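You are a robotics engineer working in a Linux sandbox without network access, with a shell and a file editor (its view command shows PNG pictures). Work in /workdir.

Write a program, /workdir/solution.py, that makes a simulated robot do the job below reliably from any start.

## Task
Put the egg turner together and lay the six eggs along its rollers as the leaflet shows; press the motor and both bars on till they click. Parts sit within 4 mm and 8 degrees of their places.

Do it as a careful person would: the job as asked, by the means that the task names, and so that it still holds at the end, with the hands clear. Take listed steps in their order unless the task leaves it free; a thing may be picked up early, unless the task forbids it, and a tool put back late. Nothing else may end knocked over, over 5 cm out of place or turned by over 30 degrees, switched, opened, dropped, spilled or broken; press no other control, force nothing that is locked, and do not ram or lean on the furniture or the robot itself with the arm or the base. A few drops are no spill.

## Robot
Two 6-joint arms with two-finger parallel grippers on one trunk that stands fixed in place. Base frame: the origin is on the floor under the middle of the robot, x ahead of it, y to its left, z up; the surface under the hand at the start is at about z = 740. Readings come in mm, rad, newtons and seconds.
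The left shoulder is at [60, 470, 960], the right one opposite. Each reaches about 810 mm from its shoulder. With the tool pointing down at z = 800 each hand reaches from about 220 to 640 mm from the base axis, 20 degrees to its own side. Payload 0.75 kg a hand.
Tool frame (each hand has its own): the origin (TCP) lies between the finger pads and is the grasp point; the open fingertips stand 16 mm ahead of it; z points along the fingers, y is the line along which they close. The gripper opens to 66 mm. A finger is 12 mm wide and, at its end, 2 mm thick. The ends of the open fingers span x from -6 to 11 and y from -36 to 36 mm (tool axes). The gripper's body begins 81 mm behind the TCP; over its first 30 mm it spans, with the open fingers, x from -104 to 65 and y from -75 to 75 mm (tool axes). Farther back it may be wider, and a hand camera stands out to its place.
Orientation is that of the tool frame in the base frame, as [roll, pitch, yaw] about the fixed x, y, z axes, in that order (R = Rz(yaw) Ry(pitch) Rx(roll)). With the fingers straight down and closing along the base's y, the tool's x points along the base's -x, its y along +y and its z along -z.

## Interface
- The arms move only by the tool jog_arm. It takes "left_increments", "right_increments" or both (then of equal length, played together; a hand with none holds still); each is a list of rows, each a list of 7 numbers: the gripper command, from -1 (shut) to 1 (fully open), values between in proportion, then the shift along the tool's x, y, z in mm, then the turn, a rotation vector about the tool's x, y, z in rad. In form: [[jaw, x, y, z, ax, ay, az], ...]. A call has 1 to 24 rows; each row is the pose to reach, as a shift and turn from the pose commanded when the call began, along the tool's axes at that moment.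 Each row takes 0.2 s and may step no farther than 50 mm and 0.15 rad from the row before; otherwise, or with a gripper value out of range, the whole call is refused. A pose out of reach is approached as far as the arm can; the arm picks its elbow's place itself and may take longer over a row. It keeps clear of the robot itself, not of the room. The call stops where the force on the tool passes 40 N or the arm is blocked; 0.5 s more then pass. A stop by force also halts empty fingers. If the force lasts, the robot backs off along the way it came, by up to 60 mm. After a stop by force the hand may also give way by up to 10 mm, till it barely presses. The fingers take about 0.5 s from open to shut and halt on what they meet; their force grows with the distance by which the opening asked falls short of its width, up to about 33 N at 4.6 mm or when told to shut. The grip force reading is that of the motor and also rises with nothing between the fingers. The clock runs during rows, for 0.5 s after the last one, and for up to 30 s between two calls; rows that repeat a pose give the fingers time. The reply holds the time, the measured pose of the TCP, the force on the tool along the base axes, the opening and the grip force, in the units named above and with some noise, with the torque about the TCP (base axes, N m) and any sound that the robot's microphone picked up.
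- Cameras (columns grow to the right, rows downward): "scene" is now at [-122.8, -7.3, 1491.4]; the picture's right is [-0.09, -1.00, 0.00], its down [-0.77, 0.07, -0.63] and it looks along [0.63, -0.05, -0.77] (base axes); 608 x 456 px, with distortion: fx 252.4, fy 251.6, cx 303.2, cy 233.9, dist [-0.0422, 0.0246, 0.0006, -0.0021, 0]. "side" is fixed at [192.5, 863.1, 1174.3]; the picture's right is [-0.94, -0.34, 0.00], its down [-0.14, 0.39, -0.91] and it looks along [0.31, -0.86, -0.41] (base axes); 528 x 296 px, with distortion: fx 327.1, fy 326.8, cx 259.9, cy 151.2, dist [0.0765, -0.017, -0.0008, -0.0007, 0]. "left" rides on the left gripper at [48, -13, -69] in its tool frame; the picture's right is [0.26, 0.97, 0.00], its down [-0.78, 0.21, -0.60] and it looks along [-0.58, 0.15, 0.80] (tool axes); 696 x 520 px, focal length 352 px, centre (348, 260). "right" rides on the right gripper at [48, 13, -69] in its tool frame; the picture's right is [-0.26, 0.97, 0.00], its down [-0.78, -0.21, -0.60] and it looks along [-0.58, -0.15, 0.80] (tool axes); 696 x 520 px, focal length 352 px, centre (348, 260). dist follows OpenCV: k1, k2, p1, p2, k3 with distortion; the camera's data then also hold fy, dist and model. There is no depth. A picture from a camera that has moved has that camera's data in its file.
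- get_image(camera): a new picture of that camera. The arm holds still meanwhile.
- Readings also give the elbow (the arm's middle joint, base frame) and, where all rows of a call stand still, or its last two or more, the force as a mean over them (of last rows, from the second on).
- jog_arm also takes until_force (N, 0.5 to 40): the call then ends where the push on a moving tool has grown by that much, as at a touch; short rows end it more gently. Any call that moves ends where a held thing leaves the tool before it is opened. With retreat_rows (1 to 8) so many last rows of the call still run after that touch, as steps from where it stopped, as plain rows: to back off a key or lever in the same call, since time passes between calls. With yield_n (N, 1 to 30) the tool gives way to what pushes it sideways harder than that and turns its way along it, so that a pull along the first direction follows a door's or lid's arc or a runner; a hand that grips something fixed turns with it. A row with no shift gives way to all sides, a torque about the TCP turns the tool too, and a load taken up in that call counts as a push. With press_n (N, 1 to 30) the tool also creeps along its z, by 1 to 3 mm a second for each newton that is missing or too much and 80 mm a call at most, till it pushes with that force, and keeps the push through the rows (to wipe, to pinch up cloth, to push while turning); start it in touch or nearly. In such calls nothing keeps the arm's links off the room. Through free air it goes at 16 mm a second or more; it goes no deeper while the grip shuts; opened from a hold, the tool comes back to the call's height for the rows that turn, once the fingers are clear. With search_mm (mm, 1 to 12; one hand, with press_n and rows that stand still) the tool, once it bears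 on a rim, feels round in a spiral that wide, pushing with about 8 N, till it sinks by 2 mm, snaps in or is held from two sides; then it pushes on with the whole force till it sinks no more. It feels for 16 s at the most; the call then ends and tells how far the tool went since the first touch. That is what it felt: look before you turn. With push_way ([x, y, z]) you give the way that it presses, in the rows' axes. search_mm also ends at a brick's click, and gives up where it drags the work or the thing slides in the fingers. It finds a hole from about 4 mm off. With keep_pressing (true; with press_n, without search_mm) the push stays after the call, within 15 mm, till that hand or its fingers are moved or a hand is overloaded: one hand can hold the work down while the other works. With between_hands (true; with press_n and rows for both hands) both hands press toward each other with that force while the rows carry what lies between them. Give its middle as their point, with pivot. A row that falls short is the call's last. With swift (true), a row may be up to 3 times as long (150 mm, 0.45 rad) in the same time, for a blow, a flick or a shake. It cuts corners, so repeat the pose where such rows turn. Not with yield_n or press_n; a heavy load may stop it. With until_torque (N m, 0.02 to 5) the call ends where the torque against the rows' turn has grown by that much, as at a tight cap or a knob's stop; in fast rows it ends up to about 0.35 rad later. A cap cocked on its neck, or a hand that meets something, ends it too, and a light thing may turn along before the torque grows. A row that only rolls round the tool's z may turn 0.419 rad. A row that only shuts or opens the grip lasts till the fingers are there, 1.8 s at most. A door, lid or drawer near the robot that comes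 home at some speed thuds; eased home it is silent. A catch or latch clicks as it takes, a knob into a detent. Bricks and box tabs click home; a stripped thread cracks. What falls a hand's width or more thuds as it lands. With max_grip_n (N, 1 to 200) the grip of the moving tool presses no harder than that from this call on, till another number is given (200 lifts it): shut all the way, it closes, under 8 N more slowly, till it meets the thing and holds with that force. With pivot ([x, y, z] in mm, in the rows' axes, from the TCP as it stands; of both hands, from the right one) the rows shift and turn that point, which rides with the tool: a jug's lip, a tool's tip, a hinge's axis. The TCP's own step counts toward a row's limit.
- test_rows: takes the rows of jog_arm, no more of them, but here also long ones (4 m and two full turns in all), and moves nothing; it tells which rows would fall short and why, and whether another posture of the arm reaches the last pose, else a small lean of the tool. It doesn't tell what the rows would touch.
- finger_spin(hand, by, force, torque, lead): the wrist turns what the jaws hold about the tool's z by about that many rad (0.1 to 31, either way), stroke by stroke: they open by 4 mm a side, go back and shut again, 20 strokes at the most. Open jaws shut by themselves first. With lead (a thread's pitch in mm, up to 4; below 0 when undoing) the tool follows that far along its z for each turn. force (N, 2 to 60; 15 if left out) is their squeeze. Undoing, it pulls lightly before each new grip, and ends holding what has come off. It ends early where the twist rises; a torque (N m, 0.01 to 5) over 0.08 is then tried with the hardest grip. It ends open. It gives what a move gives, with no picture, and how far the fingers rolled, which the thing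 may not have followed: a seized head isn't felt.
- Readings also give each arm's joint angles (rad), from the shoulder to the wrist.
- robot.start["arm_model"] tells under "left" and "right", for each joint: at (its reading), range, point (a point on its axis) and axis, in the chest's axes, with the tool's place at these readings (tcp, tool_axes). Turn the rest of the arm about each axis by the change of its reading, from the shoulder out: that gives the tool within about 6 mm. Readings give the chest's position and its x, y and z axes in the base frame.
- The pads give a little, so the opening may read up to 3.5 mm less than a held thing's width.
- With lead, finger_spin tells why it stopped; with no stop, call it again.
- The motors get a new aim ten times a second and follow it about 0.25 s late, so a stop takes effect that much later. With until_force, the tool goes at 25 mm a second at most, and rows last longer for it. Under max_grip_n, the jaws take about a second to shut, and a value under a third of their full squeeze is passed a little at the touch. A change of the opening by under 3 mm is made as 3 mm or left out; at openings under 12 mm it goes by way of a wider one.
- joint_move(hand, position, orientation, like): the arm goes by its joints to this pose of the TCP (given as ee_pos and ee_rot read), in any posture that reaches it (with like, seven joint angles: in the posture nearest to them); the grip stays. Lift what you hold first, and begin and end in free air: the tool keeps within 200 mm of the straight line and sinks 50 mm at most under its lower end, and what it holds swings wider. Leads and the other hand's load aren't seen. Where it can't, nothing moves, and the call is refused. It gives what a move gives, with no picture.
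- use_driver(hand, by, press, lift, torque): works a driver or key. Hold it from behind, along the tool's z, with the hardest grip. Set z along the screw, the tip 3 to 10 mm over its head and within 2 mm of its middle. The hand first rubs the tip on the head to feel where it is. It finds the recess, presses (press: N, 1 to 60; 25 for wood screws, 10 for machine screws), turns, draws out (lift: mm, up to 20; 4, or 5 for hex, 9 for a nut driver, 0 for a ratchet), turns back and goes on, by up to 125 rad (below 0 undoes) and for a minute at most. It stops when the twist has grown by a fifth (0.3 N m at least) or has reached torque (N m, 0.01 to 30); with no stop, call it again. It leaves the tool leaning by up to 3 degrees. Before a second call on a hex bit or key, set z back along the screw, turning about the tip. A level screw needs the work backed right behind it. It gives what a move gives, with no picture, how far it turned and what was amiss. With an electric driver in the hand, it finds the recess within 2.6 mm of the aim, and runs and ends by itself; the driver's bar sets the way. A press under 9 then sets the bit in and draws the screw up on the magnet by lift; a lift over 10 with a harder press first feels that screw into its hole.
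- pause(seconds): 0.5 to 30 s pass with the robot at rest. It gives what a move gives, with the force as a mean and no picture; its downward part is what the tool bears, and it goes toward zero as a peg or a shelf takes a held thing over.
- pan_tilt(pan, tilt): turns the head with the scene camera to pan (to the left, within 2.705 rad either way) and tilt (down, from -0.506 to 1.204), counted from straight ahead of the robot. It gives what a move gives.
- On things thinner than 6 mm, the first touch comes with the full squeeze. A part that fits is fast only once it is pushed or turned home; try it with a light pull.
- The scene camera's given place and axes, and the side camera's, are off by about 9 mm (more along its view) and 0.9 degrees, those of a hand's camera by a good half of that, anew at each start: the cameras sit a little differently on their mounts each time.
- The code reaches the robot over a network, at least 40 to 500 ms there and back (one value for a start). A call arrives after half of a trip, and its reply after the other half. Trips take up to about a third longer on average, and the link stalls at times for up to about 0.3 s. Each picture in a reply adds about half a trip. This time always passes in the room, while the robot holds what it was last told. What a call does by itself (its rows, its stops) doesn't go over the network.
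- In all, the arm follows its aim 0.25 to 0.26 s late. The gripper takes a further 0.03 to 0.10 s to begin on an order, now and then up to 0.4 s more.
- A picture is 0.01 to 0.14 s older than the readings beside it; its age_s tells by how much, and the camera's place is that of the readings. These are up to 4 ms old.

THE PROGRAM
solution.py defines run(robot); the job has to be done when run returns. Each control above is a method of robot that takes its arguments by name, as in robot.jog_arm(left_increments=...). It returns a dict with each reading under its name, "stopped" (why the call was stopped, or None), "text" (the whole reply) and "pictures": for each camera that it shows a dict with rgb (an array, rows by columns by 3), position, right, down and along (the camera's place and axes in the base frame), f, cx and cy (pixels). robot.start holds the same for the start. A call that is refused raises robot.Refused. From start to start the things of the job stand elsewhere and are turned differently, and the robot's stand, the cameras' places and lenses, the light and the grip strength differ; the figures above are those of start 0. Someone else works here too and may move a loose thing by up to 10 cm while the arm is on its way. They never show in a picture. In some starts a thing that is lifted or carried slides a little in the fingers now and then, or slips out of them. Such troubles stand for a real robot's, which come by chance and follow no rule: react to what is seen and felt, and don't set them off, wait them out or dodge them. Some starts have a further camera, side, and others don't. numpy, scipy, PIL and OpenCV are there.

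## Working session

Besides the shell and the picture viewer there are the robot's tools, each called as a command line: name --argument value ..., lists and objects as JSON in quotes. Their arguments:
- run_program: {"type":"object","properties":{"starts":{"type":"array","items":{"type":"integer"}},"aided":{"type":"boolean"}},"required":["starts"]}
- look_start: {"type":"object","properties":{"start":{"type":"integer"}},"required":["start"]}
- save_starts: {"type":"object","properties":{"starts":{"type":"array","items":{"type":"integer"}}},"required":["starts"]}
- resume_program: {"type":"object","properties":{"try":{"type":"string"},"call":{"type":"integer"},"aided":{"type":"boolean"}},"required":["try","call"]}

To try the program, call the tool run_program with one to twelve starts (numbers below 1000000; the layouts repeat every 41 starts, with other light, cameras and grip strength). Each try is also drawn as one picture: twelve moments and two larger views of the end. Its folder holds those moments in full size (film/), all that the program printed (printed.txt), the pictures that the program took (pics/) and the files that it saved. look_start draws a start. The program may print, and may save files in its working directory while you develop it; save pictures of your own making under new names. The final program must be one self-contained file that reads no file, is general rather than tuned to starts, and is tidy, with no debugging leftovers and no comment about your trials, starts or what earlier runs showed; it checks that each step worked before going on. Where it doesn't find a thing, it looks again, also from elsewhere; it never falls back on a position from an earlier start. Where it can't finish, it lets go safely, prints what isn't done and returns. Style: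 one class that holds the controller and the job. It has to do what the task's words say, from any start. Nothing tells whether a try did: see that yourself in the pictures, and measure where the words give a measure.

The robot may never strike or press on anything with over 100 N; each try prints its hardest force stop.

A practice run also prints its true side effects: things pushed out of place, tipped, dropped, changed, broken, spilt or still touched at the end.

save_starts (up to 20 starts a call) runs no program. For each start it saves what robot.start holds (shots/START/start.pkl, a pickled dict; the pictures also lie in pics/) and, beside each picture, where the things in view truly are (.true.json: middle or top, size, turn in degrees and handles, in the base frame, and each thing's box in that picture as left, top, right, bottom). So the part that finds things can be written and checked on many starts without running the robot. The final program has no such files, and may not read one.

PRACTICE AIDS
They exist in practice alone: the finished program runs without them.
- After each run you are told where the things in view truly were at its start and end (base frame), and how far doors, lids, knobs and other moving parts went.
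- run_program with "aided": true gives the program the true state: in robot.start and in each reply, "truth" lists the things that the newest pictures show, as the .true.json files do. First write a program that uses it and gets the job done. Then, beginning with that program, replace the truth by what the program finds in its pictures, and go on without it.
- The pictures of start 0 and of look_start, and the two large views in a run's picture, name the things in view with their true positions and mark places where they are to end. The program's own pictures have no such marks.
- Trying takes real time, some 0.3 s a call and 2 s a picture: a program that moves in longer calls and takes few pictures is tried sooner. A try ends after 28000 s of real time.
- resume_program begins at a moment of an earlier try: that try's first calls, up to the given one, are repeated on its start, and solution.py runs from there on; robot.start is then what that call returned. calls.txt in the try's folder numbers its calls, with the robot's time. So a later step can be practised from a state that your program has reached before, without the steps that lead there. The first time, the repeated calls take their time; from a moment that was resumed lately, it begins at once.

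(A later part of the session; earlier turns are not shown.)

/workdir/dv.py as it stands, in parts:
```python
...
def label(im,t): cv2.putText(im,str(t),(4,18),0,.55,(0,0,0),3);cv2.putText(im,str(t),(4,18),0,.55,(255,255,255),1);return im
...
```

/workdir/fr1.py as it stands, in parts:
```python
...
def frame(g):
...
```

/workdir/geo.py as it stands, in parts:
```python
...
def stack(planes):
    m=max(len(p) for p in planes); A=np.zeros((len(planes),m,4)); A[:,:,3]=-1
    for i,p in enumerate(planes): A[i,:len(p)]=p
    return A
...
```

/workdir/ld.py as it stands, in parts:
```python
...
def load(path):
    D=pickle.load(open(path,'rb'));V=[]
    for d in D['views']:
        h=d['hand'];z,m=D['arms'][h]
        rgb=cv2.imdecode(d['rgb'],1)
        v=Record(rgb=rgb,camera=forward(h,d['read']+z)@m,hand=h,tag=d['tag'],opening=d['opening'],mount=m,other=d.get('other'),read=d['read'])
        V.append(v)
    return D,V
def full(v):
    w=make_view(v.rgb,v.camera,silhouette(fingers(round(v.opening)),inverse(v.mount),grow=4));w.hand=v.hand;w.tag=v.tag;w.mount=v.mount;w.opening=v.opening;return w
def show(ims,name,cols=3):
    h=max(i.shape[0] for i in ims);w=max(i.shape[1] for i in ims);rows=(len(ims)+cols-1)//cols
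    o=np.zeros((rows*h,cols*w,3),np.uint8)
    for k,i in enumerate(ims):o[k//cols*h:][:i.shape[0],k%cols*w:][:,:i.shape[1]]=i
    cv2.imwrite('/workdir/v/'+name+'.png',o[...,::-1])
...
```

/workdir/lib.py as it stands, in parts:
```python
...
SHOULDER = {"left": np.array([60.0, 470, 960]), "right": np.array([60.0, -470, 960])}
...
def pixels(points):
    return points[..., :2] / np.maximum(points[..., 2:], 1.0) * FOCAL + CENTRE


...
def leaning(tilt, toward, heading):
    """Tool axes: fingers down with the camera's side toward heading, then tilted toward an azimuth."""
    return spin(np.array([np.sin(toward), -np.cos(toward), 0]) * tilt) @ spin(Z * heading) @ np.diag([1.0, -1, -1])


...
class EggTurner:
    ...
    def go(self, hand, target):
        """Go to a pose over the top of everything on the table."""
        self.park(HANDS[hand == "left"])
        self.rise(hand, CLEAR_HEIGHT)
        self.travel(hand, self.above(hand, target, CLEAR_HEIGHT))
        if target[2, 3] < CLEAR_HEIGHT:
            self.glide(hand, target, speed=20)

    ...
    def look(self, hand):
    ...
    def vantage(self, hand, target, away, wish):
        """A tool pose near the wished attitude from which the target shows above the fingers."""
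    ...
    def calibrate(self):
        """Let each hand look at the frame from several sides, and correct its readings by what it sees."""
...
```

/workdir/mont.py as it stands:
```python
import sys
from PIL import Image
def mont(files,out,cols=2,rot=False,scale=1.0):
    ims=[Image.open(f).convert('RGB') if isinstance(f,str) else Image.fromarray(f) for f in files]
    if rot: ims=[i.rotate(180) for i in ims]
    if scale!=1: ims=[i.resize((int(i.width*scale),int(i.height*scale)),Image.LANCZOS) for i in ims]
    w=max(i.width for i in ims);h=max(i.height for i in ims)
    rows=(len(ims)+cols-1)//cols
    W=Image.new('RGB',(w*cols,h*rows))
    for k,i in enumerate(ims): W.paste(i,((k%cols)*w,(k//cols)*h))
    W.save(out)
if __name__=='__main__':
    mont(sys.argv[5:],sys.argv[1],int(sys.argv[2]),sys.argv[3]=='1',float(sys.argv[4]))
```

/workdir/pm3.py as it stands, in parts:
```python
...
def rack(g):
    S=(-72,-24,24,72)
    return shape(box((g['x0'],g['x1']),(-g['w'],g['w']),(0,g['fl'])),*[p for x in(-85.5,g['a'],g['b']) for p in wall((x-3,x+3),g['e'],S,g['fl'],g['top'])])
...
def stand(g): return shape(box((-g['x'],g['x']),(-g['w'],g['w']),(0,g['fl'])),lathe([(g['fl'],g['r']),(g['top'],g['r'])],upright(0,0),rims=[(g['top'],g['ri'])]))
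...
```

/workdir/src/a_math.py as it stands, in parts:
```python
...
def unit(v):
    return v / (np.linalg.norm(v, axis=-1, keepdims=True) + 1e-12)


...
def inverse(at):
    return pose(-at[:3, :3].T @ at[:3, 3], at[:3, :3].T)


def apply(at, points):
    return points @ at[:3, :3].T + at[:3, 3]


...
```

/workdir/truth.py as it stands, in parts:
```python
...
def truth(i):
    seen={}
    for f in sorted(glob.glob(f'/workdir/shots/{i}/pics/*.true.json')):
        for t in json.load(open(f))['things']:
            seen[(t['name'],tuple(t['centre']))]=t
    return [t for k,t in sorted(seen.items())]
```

View /workdir/v/a.png

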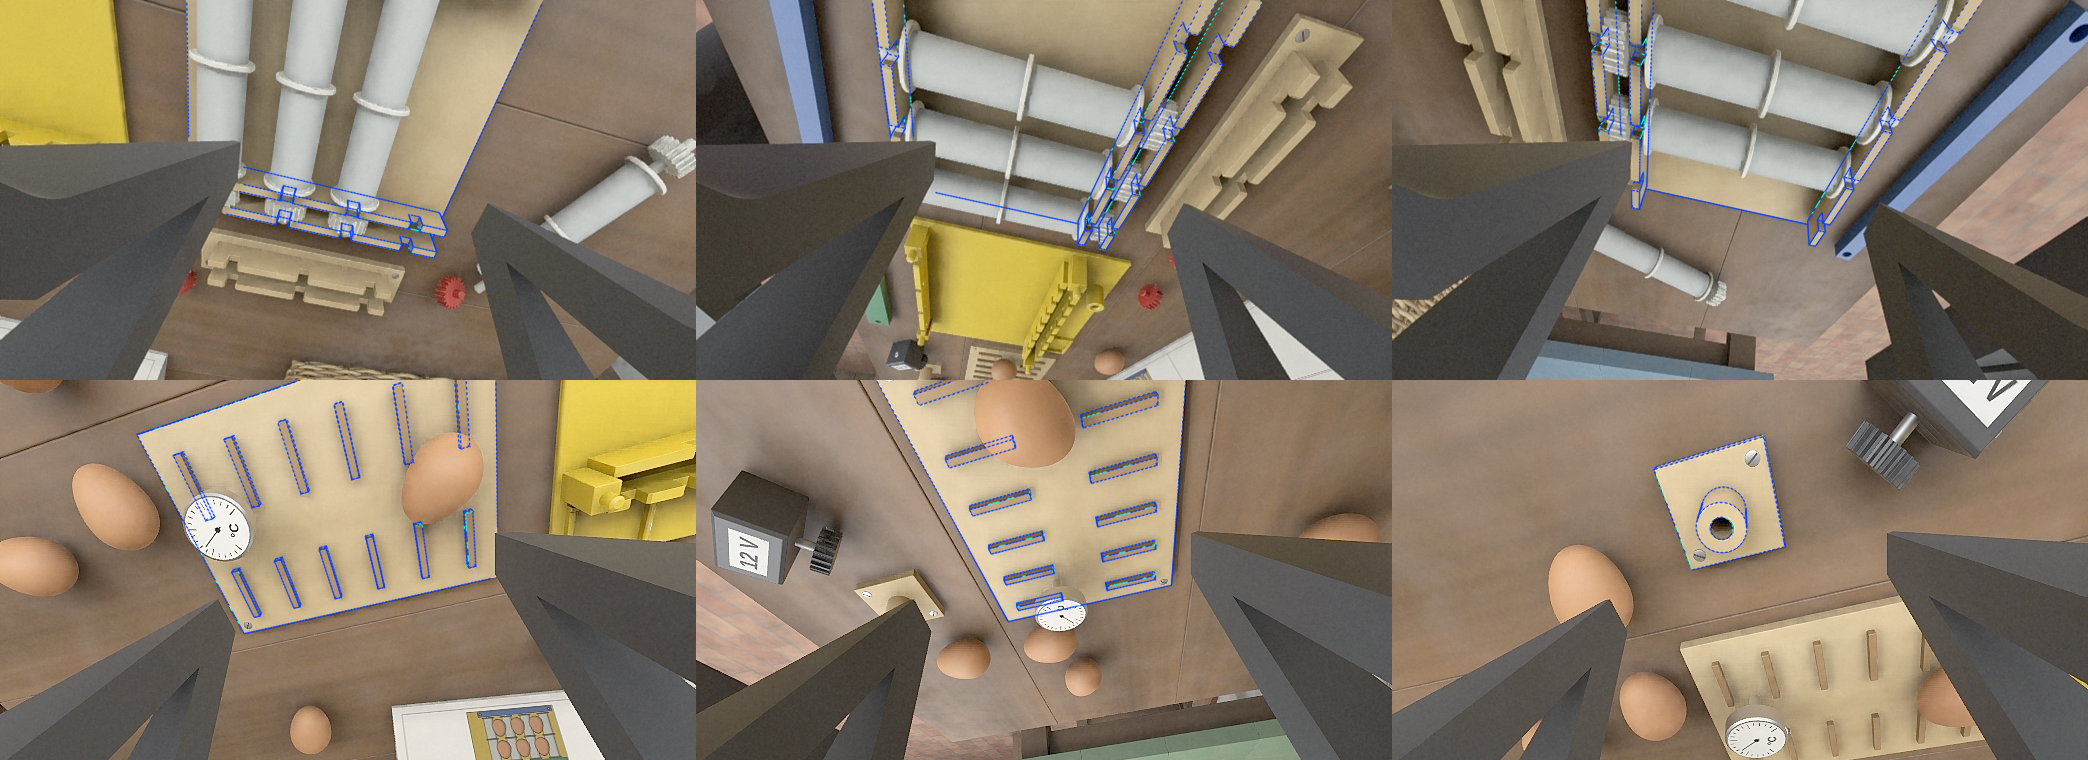

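```bash
cd /workdir
cat truth.py; python -c "
from truth import truth
import numpy as np
for i in range(40):
    T=truth(i);T=T if isinstance(T,list) else list(T.values())
    r=[t for t in T if 'roller' in t['name']];inr=[t for t in r if abs(t['centre'][0]-443)<2 and abs(t['centre'][2]-768)<1.5]
    ys=[t['centre'][1] for t in inr];y0=next((y for y in range(-200,201,50) if all(min(abs(v-y-k) for k in(203,251,299,347))<1.6 for v in ys) and abs([t for t in T if 'bar' in t['name']][0]['centre'][1]-y)<60),None) if [t for t in T if 'bar' in t['name']] else None
    f=lambda t:'(%d,%d,%d|%d,%d)'%(t['centre'][0],t['centre'][1],t['centre'][2]-740,t['yaw'],t['tilt'])
    dR=lambda t:np.hypot(t['centre'][0]-60,470-abs(t['centre'][1]))
    print(i,y0,'R',*[f(t) for t in r if t not in inr],'I',*[f(t) for t in T if 'idler' in t['name']],'T',*[f(t) for t in T if 'therm' in t['name']],'M',*[f(t) for t in T if 'motor' in t['name']],'E',*[f(t) for t in T if 'pullet' in t['name'] and (dR(t)>670 or t['centre'][2]>770)])
"
```

```text
import json,glob
def truth(i):
    seen={}
    for f in sorted(glob.glob(f'/workdir/shots/{i}/pics/*.true.json')):
        for t in json.load(open(f))['things']:
            seen[(t['name'],tuple(t['centre']))]=t
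    return [t for k,t in sorted(seen.items())]
0 0 R I (549,427,13|37,0) (603,415,13|-67,0) (647,330,13|36,0) T (387,-300,18|163,0) M (337,-447,21|148,0) E (670,-171,19|152,112)
1 -150 R I (344,256,13|14,0) (394,276,13|40,0) (655,84,13|-90,0) T (384,-377,18|-51,0) M (413,-610,21|-73,0) E (633,-118,20|64,0)
2 0 R (488,473,18|62,0) I (580,412,12|75,57) (622,167,13|-127,0) (624,87,13|-116,0) T (485,-336,26|165,0) M (332,-231,21|42,0) E (652,-112,20|155,0)
3 -100 R I (471,338,13|-160,0) (591,59,12|-14,49) (653,287,13|-168,0) T (394,-271,18|0,0) M (691,-390,21|8,0) E
4 -100 R (444,371,18|5,0) I (583,316,13|-179,0) (624,-19,13|44,0) (647,141,13|17,0) T (293,-450,18|57,0) M (410,-279,22|86,2) E (769,-382,20|-14,0)
5 0 R I (598,417,13|5,0) (635,189,13|-67,0) (646,356,13|-168,0) T (505,-328,26|-137,0) M (311,-251,21|18,0) E
6 None R (468,353,18|95,0) I (612,55,13|-177,0) (622,-148,13|166,0) (629,269,13|58,0) T (638,-488,18|-140,0) M (525,-504,21|-154,0) E
7 100 R I (315,237,12|149,97) (620,484,12|103,112) (644,181,13|-65,0) T (394,-87,18|14,0) M (385,-368,21|83,0) E
8 -100 R (482,375,18|45,0) I (631,55,13|-16,0) (633,117,13|-6,0) (651,182,13|-52,0) T (466,-468,26|167,0) M (321,-490,21|43,0) E
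9 -100 R (393,152,28|-90,8) (393,201,28|-90,8) (393,248,28|-90,8) (410,398,18|30,11) I (288,329,13|37,0) (596,78,13|-122,0) (612,178,12|-121,97) T (427,-236,31|-41,0) M (347,-312,21|83,0) E (588,-17,20|147,0)
10 -150 R (393,102,28|-90,8) (393,151,28|-90,8) (393,247,28|-90,8) (500,358,18|63,0) I (581,34,13|-84,0) (585,-43,13|169,0) (603,240,13|110,0) T (273,-375,18|12,0) M (277,-301,21|-7,0) E
11 0 R (580,437,18|121,0) I (624,198,13|-117,0) (632,51,13|-87,0) (706,278,13|101,56) T (441,-356,26|179,0) M (302,-194,21|-79,0) E (628,-104,20|-5,0)
12 0 R (568,436,18|84,0) I (333,372,13|108,0) (429,398,13|160,0) (611,170,13|-11,0) T (460,-243,26|114,0) M (315,-183,21|-85,0) E (635,-95,20|-64,0)
13 -100 R (534,349,18|-82,0) I (376,150,21|-168,0) (399,296,13|-97,0) (640,119,13|64,0) T (406,-438,18|88,0) M (424,-517,21|-156,0) E
14 0 R (424,483,18|136,155) I (572,379,13|85,0) (646,241,13|-164,0) (652,366,13|-126,0) T (371,-403,18|14,180) M (304,-184,21|-46,0) E (646,-95,20|35,0)
15 -100 R (512,326,22|-22,4) I (422,324,13|95,0) (617,-112,13|93,0) (696,221,12|17,49) T (346,-472,20|-176,90) M (305,-326,21|-5,0) E
16 -100 R (459,320,22|-157,12) I (323,237,12|-39,123) (562,307,13|149,0) (653,224,13|108,0) T (303,-401,18|-39,0) M (362,-292,21|-179,0) E
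17 0 R (532,455,18|140,0) I (626,299,13|-29,0) (634,167,13|11,0) (641,-94,13|122,0) T (384,-275,18|121,0) M (364,-424,21|-136,0) E
18 -100 R (629,324,18|-177,0) I (304,218,13|107,0) (331,125,12|-39,119) (531,328,13|-131,0) T (559,-393,26|-172,0) M (319,-505,21|-8,0) E
19 -100 R (393,201,28|-90,8) (393,248,28|-90,8) (435,376,18|114,0) (600,42,18|166,0) I (368,145,21|61,0) (591,257,13|127,0) (608,187,13|89,0) T (499,-488,18|-117,0) M (301,-253,21|-133,0) E
20 0 R (413,452,18|-91,0) I (633,268,13|77,0) (641,114,13|40,0) (641,350,13|-88,0) T (501,-304,26|-106,0) M (355,-182,21|-89,0) E (640,-101,20|11,0)
21 -50 R (393,202,28|-90,8) (393,251,28|-90,8) (393,298,28|-90,8) (435,445,22|-8,4) I (368,393,13|135,0) (570,152,13|-178,0) (583,-67,13|-105,0) T (488,-278,26|90,0) M (291,-223,21|63,0) E
22 -150 R (393,102,28|-90,8) (393,151,28|-90,8) (393,198,28|-90,8) (402,333,18|120,0) I (581,-23,13|-29,0) (588,271,13|70,0) (592,47,13|141,0) T (307,-480,18|-82,0) M (575,-177,21|89,0) E
23 -100 R (547,370,18|122,0) I (327,104,13|-98,0) (613,-72,13|93,0) (646,191,13|-129,0) T (432,-305,26|16,0) M (298,-283,21|82,0) E
24 -100 R (400,384,18|-85,0) I (605,308,13|1,0) (615,51,13|171,0) (623,4,13|78,0) T (429,-520,18|-3,0) M (356,-323,21|-165,0) E
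25 -100 R (408,347,18|53,0) I (535,343,13|27,0) (618,72,13|-119,0) (631,-106,13|-16,0) T (397,-410,18|-170,0) M (400,-549,21|146,0) E (721,-326,19|-22,68)
26 -100 R (431,379,18|115,0) (436,55,18|-90,64) I (487,199,21|-89,0) (628,310,13|-169,0) (637,-188,13|61,0) T (442,-544,18|-44,0) M (301,-503,21|29,0) E
27 0 R I (473,417,13|138,0) (555,422,13|-78,0) (638,219,13|-95,0) T (490,-437,18|6,0) M (348,-214,21|-120,0) E
28 -50 R (393,202,28|-90,8) (393,251,28|-90,8) (393,298,28|-90,8) (464,470,18|-39,0) I (279,403,13|-115,0) (330,408,13|-49,0) (585,134,13|162,0) T (591,-336,18|178,0) M (460,-457,21|25,0) E
29 0 R (471,403,18|75,0) I (332,310,13|-115,79) (627,313,13|15,0) (630,379,13|154,0) T (314,-194,18|-6,0) M (390,-178,21|123,0) E (634,-18,20|16,0)
30 None R (406,473,18|99,86) I (327,303,12|119,123) (639,95,13|-30,0) (665,301,13|22,169) T (402,-350,18|93,0) M (620,-311,21|-159,0) E
31 -50 R (421,365,23|142,4) I (545,389,13|132,0) (632,222,13|141,0) (635,335,13|63,0) T (658,-348,18|27,0) M (335,-266,21|-166,0) E (648,-132,20|131,0)
32 -100 R (635,167,18|-177,0) I (462,329,13|-141,0) (513,345,13|-96,0) (634,310,13|120,0) T (419,-376,18|-135,0) M (294,-312,21|31,0) E (651,-100,20|-94,0)
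33 0 R (393,252,28|-90,8) (393,301,28|-90,8) (393,348,28|-90,8) (393,397,28|-90,8) I (358,449,12|-180,131) (527,453,13|57,0) (583,190,13|-136,0) T (289,-364,18|-102,0) M (580,-119,21|149,0) E (577,24,20|-154,0)
34 -50 R I (623,368,13|129,11) (630,118,13|-5,0) (634,14,13|125,0) T (332,-446,18|151,0) M (303,-240,21|157,0) E (641,-130,20|-116,0)
35 -150 R (393,151,28|-90,8) (393,198,28|-90,8) (393,247,28|-90,8) (523,389,18|-70,0) I (372,336,13|4,0) (424,45,12|-116,131) (563,-27,13|108,0) T (592,-411,18|-95,0) M (251,-314,21|36,0) E
36 50 R (519,504,18|27,56) I (417,457,13|-130,0) (627,317,13|132,0) (651,148,13|38,0) T (633,-271,18|-106,0) M (368,-188,21|-98,0) E (632,-97,20|-84,0)
37 -100 R I (322,233,12|-124,83) (620,278,13|109,0) (650,232,13|89,0) T (519,-350,26|-142,0) M (305,-297,21|65,0) E
38 0 R (468,431,18|-98,0) I (621,-19,13|-62,0) (626,163,13|-71,0) (641,417,13|100,0) T (339,-284,18|123,0) M (318,-186,21|-120,0) E (629,-90,20|-95,0)
39 -200 R (393,102,28|-90,8) (393,151,28|-90,8) (393,198,28|-90,8) (470,351,18|-117,0) I (344,334,13|110,0) (581,179,13|-127,0) (583,4,13|35,0) T (327,-530,18|-31,0) M (511,-553,21|-25,0) E
```

```bash
cd /workdir
cat > solution.py <<'E'
import sys; sys.path.insert(0,'/workdir')
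from dv import *
import lib
def run(robot):
    e=EggTurner(robot);V=[];look=e.look;tag=['cal']
    def lk(h):
        v=look(h);V.append(dict(tag=tag[0],hand=h,read=v.read,rgb=cv2.imencode('.png',v.rgb)[1],opening=e.arms[h].opening));return v
    e.look=lk;ff=e.find_frame;S=[]
    def f2(v,n=None):
        r=ff(v,n);S.append(round(r.score,2));return r
    e.find_frame=f2
    try:
        t=time.time();e.calibrate();print(round(time.time()-t),e.frame[:3,3],np.array(S))
        tag[0]='survey'
        spots=[e.frame[:3,3]+[35,120*k,0] for k in range(-4,6)]
        for h in('left','right'):
            side=np.sign(SHOULDER[h][1])
            for p in sorted([p for p in spots if side*p[1]>-70],key=lambda p:side*p[1]):
                e.go(h,e.vantage(h,p,370,leaning(.25,side*np.pi/2,side*np.pi/2)));e.look(h)
    finally:
        pickle.dump(dict(views=V,arms=e.arms and {h:(a.zero,a.mount) for h,a in e.arms.items()},frame=e.frame),open('data.pkl','wb'))
E
```

```text
(no output)
```

run_program --starts '[0,4,7,9,14,19,26,29]'

```text
start 0: the program ran to its end; ended at 153 s after 64 calls; force stops 0; side effects: none; picture: runs/011_start0/film.png
truly, at the start (base frame, mm): egg roller middle [443.0, 347.0, 768.0], turned -90.0 degrees; egg roller middle [443.0, 299.0, 768.0], turned -90.0 degrees; egg roller middle [443.0, 251.0, 768.0], turned -90.0 degrees; egg roller middle [443.0, 203.0, 768.0], turned -90.0 degrees; idler gear middle [647.0, 330.0, 753.0], turned 36.0 degrees; idler gear middle [549.0, 427.0, 753.0], turned 37.0 degrees; idler gear middle [603.0, 415.0, 753.0], turned -67.0 degrees; dial thermometer middle [387.0, -300.0, 758.0], turned 163.0 degrees; pullet egg middle [469.0, -204.0, 768.0], turned -90.0 degrees; pullet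 egg middle [634.0, -286.0, 760.0], turned 170.0 degrees; pullet egg middle [527.0, -336.0, 767.0], turned 108.0 degrees; pullet egg middle [689.0, -367.0, 760.0], turned 3.0 degrees; pullet egg middle [670.0, -171.0, 759.0], turned 152.0 degrees; pullet egg middle [533.0, -462.0, 760.0], turned -1.0 degrees; turner motor middle [337.0, -447.0, 761.0], turned 148.0 degrees; wide gear bar middle [306.0, 0.0, 747.0], turned -92.0 degrees
truly, at the end (base frame, mm): egg roller middle [443.0, 347.0, 768.0], turned -90.0 degrees; egg roller middle [443.0, 299.0, 768.0], turned -90.0 degrees; egg roller middle [443.0, 251.0, 768.0], turned -90.0 degrees; egg roller middle [443.0, 203.0, 768.0], turned -90.0 degrees; idler gear middle [647.0, 330.0, 753.0], turned 36.0 degrees; idler gear middle [549.0, 427.0, 753.0], turned 37.0 degrees; idler gear middle [603.0, 415.0, 753.0], turned -67.0 degrees; dial thermometer middle [387.0, -300.0, 758.0], turned 163.0 degrees; pullet egg middle [469.0, -204.0, 768.0], turned -90.0 degrees; pullet egg middle [634.0, -286.0, 760.0], turned 170.0 degrees; pullet egg middle [527.0, -336.0, 767.0], turned 108.0 degrees; pullet egg middle [689.0, -367.0, 760.0], turned 3.0 degrees; pullet egg middle [670.0, -171.0, 759.0], turned 152.0 degrees; pullet egg middle [533.0, -462.0, 760.0], turned -1.0 degrees; turner motor middle [337.0, -447.0, 761.0], turned 148.0 degrees; wide gear bar middle [306.0, 0.0, 747.0], turned -92.0 degrees
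61 [471.58  -3.33 740.  ] [0.81 0.91 0.9  0.92 0.83 0.88 0.84 0.74 0.86 0.85 0.9  0.81 0.87 0.86]

start 4: the program ran to its end; ended at 168 s after 64 calls; force stops 0; side effects: none; picture: runs/011_start4/film.png
truly, at the start (base frame, mm): egg roller middle [444.0, 371.0, 758.0], turned 5.0 degrees; egg roller middle [443.0, 199.0, 768.0], turned -90.0 degrees; egg roller middle [443.0, 151.0, 768.0], turned -90.0 degrees; egg roller middle [443.0, 103.0, 768.0], turned -90.0 degrees; idler gear middle [624.0, -19.0, 753.0], turned 44.0 degrees; idler gear middle [583.0, 316.0, 753.0], turned -179.0 degrees; idler gear middle [647.0, 141.0, 753.0], turned 17.0 degrees; dial thermometer middle [293.0, -450.0, 758.0], turned 57.0 degrees; pullet egg middle [316.0, -357.0, 760.0], turned 28.0 degrees; pullet egg middle [637.0, -192.0, 760.0], turned 76.0 degrees; pullet egg middle [475.0, -550.0, 760.0], turned -81.0 degrees; pullet egg middle [769.0, -382.0, 760.0], turned -14.0 degrees; pullet egg middle [547.0, -370.0, 768.0], turned -90.0 degrees; pullet egg middle [635.0, -272.0, 760.0], turned 148.0 degrees; turner motor middle [410.0, -279.0, 762.0], turned 86.0 degrees; wide gear bar middle [288.0, -103.0, 747.0], turned -89.0 degrees
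truly, at the end (base frame, mm): egg roller middle [444.0, 371.0, 758.0], turned 5.0 degrees; egg roller middle [443.0, 199.0, 768.0], turned -90.0 degrees; egg roller middle [443.0, 151.0, 768.0], turned -90.0 degrees; egg roller middle [443.0, 103.0, 768.0], turned -90.0 degrees; idler gear middle [624.0, -19.0, 753.0], turned 44.0 degrees; idler gear middle [583.0, 316.0, 753.0], turned -179.0 degrees; idler gear middle [647.0, 141.0, 753.0], turned 17.0 degrees; dial thermometer middle [293.0, -450.0, 758.0], turned 57.0 degrees; pullet egg middle [316.0, -357.0, 760.0], turned 28.0 degrees; pullet egg middle [637.0, -192.0, 760.0], turned 76.0 degrees; pullet egg middle [475.0, -550.0, 760.0], turned -81.0 degrees; pullet egg middle [769.0, -382.0, 760.0], turned -14.0 degrees; pullet egg middle [547.0, -370.0, 768.0], turned -90.0 degrees; pullet egg middle [635.0, -272.0, 760.0], turned 148.0 degrees; turner motor middle [410.0, -279.0, 762.0], turned 86.0 degrees; wide gear bar middle [288.0, -103.0, 747.0], turned -89.0 degrees
64 [466.62 -99.09 740.  ] [0.41 0.92 0.93 0.87 0.88 0.93 0.92 0.79 0.86 0.87 0.71 0.84 0.87 0.87]

start 7: the program ran to its end; ended at 154 s after 64 calls; force stops 0; side effects: none; picture: runs/011_start7/film.png
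truly, at the start (base frame, mm): egg roller middle [443.0, 447.0, 768.0], turned -90.0 degrees; egg roller middle [443.0, 398.0, 768.0], turned -90.0 degrees; egg roller middle [443.0, 351.0, 768.0], turned -90.0 degrees; egg roller middle [443.0, 302.0, 768.0], turned -90.0 degrees; idler gear middle [620.0, 484.0, 752.0], turned 103.0 degrees; idler gear middle [315.0, 237.0, 752.0], turned 149.0 degrees; idler gear middle [644.0, 181.0, 753.0], turned -65.0 degrees; dial thermometer middle [394.0, -87.0, 758.0], turned 14.0 degrees; pullet egg middle [416.0, -236.0, 761.0], turned -90.0 degrees; pullet egg middle [466.0, -334.0, 759.0], turned 70.0 degrees; pullet egg middle [308.0, -94.0, 760.0], turned -12.0 degrees; pullet egg middle [608.0, -91.0, 760.0], turned 39.0 degrees; pullet egg middle [498.0, -116.0, 768.0], turned 86.0 degrees; pullet egg middle [639.0, -231.0, 760.0], turned 167.0 degrees; turner motor middle [385.0, -368.0, 761.0], turned 83.0 degrees; wide gear bar middle [278.0, 91.0, 747.0], turned -89.0 degrees
truly, at the end (base frame, mm): egg roller middle [443.0, 447.0, 768.0], turned -90.0 degrees; egg roller middle [443.0, 398.0, 768.0], turned -90.0 degrees; egg roller middle [443.0, 351.0, 768.0], turned -90.0 degrees; egg roller middle [443.0, 302.0, 768.0], turned -90.0 degrees; idler gear middle [620.0, 484.0, 752.0], turned 103.0 degrees; idler gear middle [315.0, 237.0, 752.0], turned 149.0 degrees; idler gear middle [644.0, 181.0, 753.0], turned -65.0 degrees; dial thermometer middle [394.0, -87.0, 758.0], turned 14.0 degrees; pullet egg middle [416.0, -236.0, 761.0], turned -90.0 degrees; pullet egg middle [466.0, -334.0, 759.0], turned 70.0 degrees; pullet egg middle [308.0, -94.0, 760.0], turned -12.0 degrees; pullet egg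 middle [608.0, -91.0, 760.0], turned 39.0 degrees; pullet egg middle [498.0, -116.0, 768.0], turned 86.0 degrees; pullet egg middle [639.0, -231.0, 760.0], turned 167.0 degrees; turner motor middle [385.0, -368.0, 761.0], turned 83.0 degrees; wide gear bar middle [278.0, 91.0, 747.0], turned -89.0 degrees
60 [475.62 101.48 740.  ] [0.85 0.92 0.92 0.93 0.86 0.91 0.87 0.41 0.93 0.89 0.92 0.87 0.92 0.92]

start 9: the program ran to its end; ended at 169 s after 68 calls; force stops 0; side effects: none; picture: runs/011_start9/film.png
truly, at the start (base frame, mm): egg roller middle [410.0, 398.0, 758.0], turned 30.0 degrees; egg roller middle [393.0, 248.0, 768.0], turned -90.0 degrees; egg roller middle [393.0, 201.0, 768.0], turned -90.0 degrees; egg roller middle [393.0, 152.0, 768.0], turned -90.0 degrees; idler gear middle [288.0, 329.0, 753.0], turned 37.0 degrees; idler gear middle [612.0, 178.0, 752.0], turned -121.0 degrees; idler gear middle [596.0, 78.0, 753.0], turned -122.0 degrees; dial thermometer middle [427.0, -236.0, 771.0], turned -41.0 degrees; pullet egg middle [599.0, -364.0, 760.0], turned -119.0 degrees; pullet egg middle [268.0, -473.0, 760.0], turned -107.0 degrees; pullet egg middle [517.0, -385.0, 768.0], turned -69.0 degrees; pullet egg middle [623.0, -196.0, 760.0], turned -171.0 degrees; pullet egg middle [588.0, -17.0, 760.0], turned 147.0 degrees; pullet egg middle [250.0, -254.0, 760.0], turned -121.0 degrees; turner motor middle [347.0, -312.0, 761.0], turned 83.0 degrees; wide gear bar middle [264.0, -69.0, 747.0], turned -89.0 degrees
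truly, at the end (base frame, mm): egg roller middle [410.0, 398.0, 758.0], turned 30.0 degrees; egg roller middle [393.0, 248.0, 768.0], turned -90.0 degrees; egg roller middle [393.0, 201.0, 768.0], turned -90.0 degrees; egg roller middle [393.0, 152.0, 768.0], turned -90.0 degrees; idler gear middle [288.0, 329.0, 753.0], turned 37.0 degrees; idler gear middle [612.0, 178.0, 752.0], turned -121.0 degrees; idler gear middle [596.0, 78.0, 753.0], turned -122.0 degrees; dial thermometer middle [427.0, -236.0, 771.0], turned -41.0 degrees; pullet egg middle [599.0, -364.0, 760.0], turned -119.0 degrees; pullet egg middle [268.0, -473.0, 760.0], turned -107.0 degrees; pullet egg middle [517.0, -385.0, 768.0], turned -69.0 degrees; pullet egg middle [623.0, -196.0, 760.0], turned -171.0 degrees; pullet egg middle [588.0, -17.0, 760.0], turned 147.0 degrees; pullet egg middle [250.0, -254.0, 760.0], turned -121.0 degrees; turner motor middle [347.0, -312.0, 761.0], turned 83.0 degrees; wide gear bar middle [264.0, -69.0, 747.0], turned -89.0 degrees
64 [416.94 -51.62 740.  ] [0.41 0.92 0.93 0.95 0.89 0.84 0.89 0.59 0.89 0.93 0.92 0.87 0.9  0.92]

start 14: the program ran to its end; ended at 157 s after 67 calls; force stops 0; side effects: none; picture: runs/011_start14/film.png
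truly, at the start (base frame, mm): egg roller middle [424.0, 483.0, 758.0], turned 136.0 degrees; egg roller middle [443.0, 299.0, 768.0], turned -90.0 degrees; egg roller middle [443.0, 251.0, 768.0], turned -90.0 degrees; egg roller middle [443.0, 203.0, 768.0], turned -90.0 degrees; idler gear middle [646.0, 241.0, 753.0], turned -164.0 degrees; idler gear middle [572.0, 379.0, 753.0], turned 85.0 degrees; idler gear middle [652.0, 366.0, 753.0], turned -126.0 degrees; dial thermometer middle [371.0, -403.0, 758.0], turned 14.0 degrees; pullet egg middle [662.0, -323.0, 759.0], turned 112.0 degrees; pullet egg middle [383.0, -449.0, 759.0], turned 87.0 degrees; pullet egg middle [485.0, -450.0, 760.0], turned 146.0 degrees; pullet egg middle [646.0, -95.0, 760.0], turned 35.0 degrees; pullet egg middle [645.0, -211.0, 760.0], turned 164.0 degrees; pullet egg middle [696.0, -379.0, 760.0], turned 17.0 degrees; turner motor middle [304.0, -184.0, 761.0], turned -46.0 degrees; wide gear bar middle [300.0, 9.0, 747.0], turned -97.0 degrees
truly, at the end (base frame, mm): egg roller middle [424.0, 483.0, 758.0], turned 136.0 degrees; egg roller middle [443.0, 299.0, 768.0], turned -90.0 degrees; egg roller middle [443.0, 251.0, 768.0], turned -90.0 degrees; egg roller middle [443.0, 203.0, 768.0], turned -90.0 degrees; idler gear middle [646.0, 241.0, 753.0], turned -164.0 degrees; idler gear middle [572.0, 379.0, 753.0], turned 85.0 degrees; idler gear middle [652.0, 366.0, 753.0], turned -126.0 degrees; dial thermometer middle [371.0, -403.0, 758.0], turned 14.0 degrees; pullet egg middle [662.0, -323.0, 759.0], turned 112.0 degrees; pullet egg middle [383.0, -449.0, 759.0], turned 87.0 degrees; pullet egg middle [485.0, -450.0, 760.0], turned 146.0 degrees; pullet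 egg middle [646.0, -95.0, 760.0], turned 35.0 degrees; pullet egg middle [645.0, -211.0, 760.0], turned 164.0 degrees; pullet egg middle [696.0, -379.0, 760.0], turned 17.0 degrees; turner motor middle [304.0, -184.0, 761.0], turned -46.0 degrees; wide gear bar middle [300.0, 9.0, 747.0], turned -97.0 degrees
62 [462.94   3.25 740.  ] [0.87 0.92 0.94 0.94 0.51 0.89 0.86 0.94 0.46 0.87 0.88 0.92 0.85 0.91 0.83]

start 19: the program ran to its end; ended at 167 s after 67 calls; force stops 0; side effects: none; picture: runs/011_start19/film.png
truly, at the start (base frame, mm): egg roller middle [435.0, 376.0, 758.0], turned 114.0 degrees; egg roller middle [393.0, 248.0, 768.0], turned -90.0 degrees; egg roller middle [393.0, 201.0, 768.0], turned -90.0 degrees; egg roller middle [600.0, 42.0, 758.0], turned 166.0 degrees; idler gear middle [608.0, 187.0, 753.0], turned 89.0 degrees; idler gear middle [591.0, 257.0, 753.0], turned 127.0 degrees; idler gear middle [368.0, 145.0, 761.0], turned 61.0 degrees; dial thermometer middle [499.0, -488.0, 758.0], turned -117.0 degrees; pullet egg middle [361.0, -450.0, 760.0], turned -119.0 degrees; pullet egg middle [354.0, -377.0, 760.0], turned -177.0 degrees; pullet egg middle [358.0, -250.0, 759.0], turned 29.0 degrees; pullet egg middle [602.0, -230.0, 760.0], turned 74.0 degrees; pullet egg middle [467.0, -358.0, 769.0], turned -143.0 degrees; pullet egg middle [572.0, -346.0, 760.0], turned 21.0 degrees; turner motor middle [301.0, -253.0, 761.0], turned -133.0 degrees; wide gear bar middle [257.0, -50.0, 747.0], turned -84.0 degrees
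truly, at the end (base frame, mm): egg roller middle [435.0, 376.0, 758.0], turned 114.0 degrees; egg roller middle [393.0, 248.0, 768.0], turned -90.0 degrees; egg roller middle [393.0, 201.0, 768.0], turned -90.0 degrees; egg roller middle [600.0, 42.0, 758.0], turned 166.0 degrees; idler gear middle [608.0, 187.0, 753.0], turned 89.0 degrees; idler gear middle [591.0, 257.0, 753.0], turned 127.0 degrees; idler gear middle [368.0, 145.0, 761.0], turned 61.0 degrees; dial thermometer middle [499.0, -488.0, 758.0], turned -117.0 degrees; pullet egg middle [361.0, -450.0, 760.0], turned -119.0 degrees; pullet egg middle [354.0, -377.0, 760.0], turned -177.0 degrees; pullet egg middle [358.0, -250.0, 759.0], turned 29.0 degrees; pullet egg middle [602.0, -230.0, 760.0], turned 74.0 degrees; pullet egg middle [467.0, -358.0, 769.0], turned -143.0 degrees; pullet egg middle [572.0, -346.0, 760.0], turned 21.0 degrees; turner motor middle [301.0, -253.0, 761.0], turned -133.0 degrees; wide gear bar middle [257.0, -50.0, 747.0], turned -84.0 degrees
65 [413.46 -51.17 740.  ] [0.28 0.94 0.94 0.96 0.89 0.94 0.93 0.83 0.92 0.93 0.96 0.89 0.95 0.9 ]

start 26: the program ran to its end; ended at 160 s after 66 calls; force stops 0; side effects: none; picture: runs/011_start26/film.png
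truly, at the start (base frame, mm): egg roller middle [443.0, 247.0, 768.0], turned -90.0 degrees; egg roller middle [431.0, 379.0, 758.0], turned 115.0 degrees; egg roller middle [443.0, 151.0, 768.0], turned -90.0 degrees; egg roller middle [436.0, 55.0, 758.0], turned -90.0 degrees; idler gear middle [487.0, 199.0, 761.0], turned -89.0 degrees; idler gear middle [628.0, 310.0, 753.0], turned -169.0 degrees; idler gear middle [637.0, -188.0, 753.0], turned 61.0 degrees; dial thermometer middle [442.0, -544.0, 758.0], turned -44.0 degrees; pullet egg middle [393.0, -302.0, 760.0], turned -169.0 degrees; pullet egg middle [706.0, -395.0, 760.0], turned 156.0 degrees; pullet egg middle [468.0, -436.0, 768.0], turned -90.0 degrees; pullet egg middle [600.0, -540.0, 760.0], turned 77.0 degrees; pullet egg middle [320.0, -333.0, 760.0], turned -73.0 degrees; pullet egg middle [627.0, -450.0, 760.0], turned 107.0 degrees; turner motor middle [301.0, -503.0, 761.0], turned 29.0 degrees; wide gear bar middle [299.0, -122.0, 747.0], turned -90.0 degrees
truly, at the end (base frame, mm): egg roller middle [443.0, 247.0, 768.0], turned -90.0 degrees; egg roller middle [431.0, 379.0, 758.0], turned 115.0 degrees; egg roller middle [443.0, 151.0, 768.0], turned -90.0 degrees; egg roller middle [436.0, 55.0, 758.0], turned -90.0 degrees; idler gear middle [487.0, 199.0, 761.0], turned -89.0 degrees; idler gear middle [628.0, 310.0, 753.0], turned -169.0 degrees; idler gear middle [637.0, -188.0, 753.0], turned 61.0 degrees; dial thermometer middle [442.0, -544.0, 758.0], turned -44.0 degrees; pullet egg middle [393.0, -302.0, 760.0], turned -169.0 degrees; pullet egg middle [706.0, -395.0, 760.0], turned 156.0 degrees; pullet egg middle [468.0, -436.0, 768.0], turned -90.0 degrees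; pullet egg middle [600.0, -540.0, 760.0], turned 77.0 degrees; pullet egg middle [320.0, -333.0, 760.0], turned -73.0 degrees; pullet egg middle [627.0, -450.0, 760.0], turned 107.0 degrees; turner motor middle [301.0, -503.0, 761.0], turned 29.0 degrees; wide gear bar middle [299.0, -122.0, 747.0], turned -90.0 degrees
66 [ 470.2  -100.97  740.  ] [0.39 0.95 0.94 0.96 0.88 0.95 0.92 0.87 0.57 0.92 0.94 0.88 0.91 0.89 0.89]

start 29: the program ran to its end; ended at 151 s after 63 calls; force stops 0; side effects: none; picture: runs/011_start29/film.png
truly, at the start (base frame, mm): egg roller middle [471.0, 403.0, 758.0], turned 75.0 degrees; egg roller middle [443.0, 299.0, 768.0], turned -90.0 degrees; egg roller middle [443.0, 251.0, 768.0], turned -90.0 degrees; egg roller middle [443.0, 203.0, 768.0], turned -90.0 degrees; idler gear middle [630.0, 379.0, 753.0], turned 154.0 degrees; idler gear middle [627.0, 313.0, 753.0], turned 15.0 degrees; idler gear middle [332.0, 310.0, 753.0], turned -115.0 degrees; dial thermometer middle [314.0, -194.0, 758.0], turned -6.0 degrees; pullet egg middle [443.0, -269.0, 767.0], turned 68.0 degrees; pullet egg middle [629.0, -241.0, 760.0], turned -66.0 degrees; pullet egg middle [384.0, -437.0, 760.0], turned -75.0 degrees; pullet egg middle [634.0, -18.0, 760.0], turned 16.0 degrees; pullet egg middle [467.0, -401.0, 760.0], turned -7.0 degrees; pullet egg middle [648.0, -429.0, 760.0], turned 133.0 degrees; turner motor middle [390.0, -178.0, 761.0], turned 123.0 degrees; wide gear bar middle [307.0, 18.0, 747.0], turned -85.0 degrees
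truly, at the end (base frame, mm): egg roller middle [471.0, 403.0, 758.0], turned 75.0 degrees; egg roller middle [443.0, 299.0, 768.0], turned -90.0 degrees; egg roller middle [443.0, 251.0, 768.0], turned -90.0 degrees; egg roller middle [443.0, 203.0, 768.0], turned -90.0 degrees; idler gear middle [630.0, 379.0, 753.0], turned 154.0 degrees; idler gear middle [627.0, 313.0, 753.0], turned 15.0 degrees; idler gear middle [332.0, 310.0, 753.0], turned -115.0 degrees; dial thermometer middle [314.0, -194.0, 758.0], turned -6.0 degrees; pullet egg middle [443.0, -269.0, 767.0], turned 68.0 degrees; pullet egg middle [629.0, -241.0, 760.0], turned -66.0 degrees; pullet egg middle [384.0, -437.0, 760.0], turned -75.0 degrees; pullet egg middle [634.0, -18.0, 760.0], turned 16.0 degrees; pullet egg middle [467.0, -401.0, 760.0], turned -7.0 degrees; pullet egg middle [648.0, -429.0, 760.0], turned 133.0 degrees; turner motor middle [390.0, -178.0, 761.0], turned 123.0 degrees; wide gear bar middle [307.0, 18.0, 747.0], turned -85.0 degrees
60 [466.45   2.14 740.  ] [0.83 0.92 0.93 0.94 0.87 0.93 0.88 0.81 0.9  0.9  0.93 0.83 0.91 0.85]
```

```bash
cd /workdir && cat > or3.py <<'E'
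from ld import *
ims=[]
for s in (0,4,7,9,14,19,26,29):
    D,V=load(f'runs/011_start{s}/data.pkl');f=D['frame'][:3,3]
    xs,ys=np.meshgrid(np.arange(f[0]+400,f[0]-280,-1.3),np.arange(f[1]+650,f[1]-620,-1.3),indexing='ij');P=np.stack([xs,ys,0*xs+748],-1)
    best=np.zeros(xs.shape);im=np.zeros(xs.shape+(3,),np.uint8)
    for v in V:
        if v.tag!='survey':continue
        v=full(v);a=apply(inverse(v.camera),P);u=pixels(a).astype(np.float32)
        ok=cv2.remap(v.blocked,u,None,cv2.INTER_NEAREST,borderMode=cv2.BORDER_REPLICATE)==0
        w=ok*unit(v.camera[:3,3]-P)[...,2];m=w>best;best[m]=w[m];im[m]=cv2.remap(v.rgb,u,None,cv2.INTER_LINEAR)[m]
    ims.append(label(im,s))
show(ims,'a',2)
E
python or3.py
```

```text
(no output)
```

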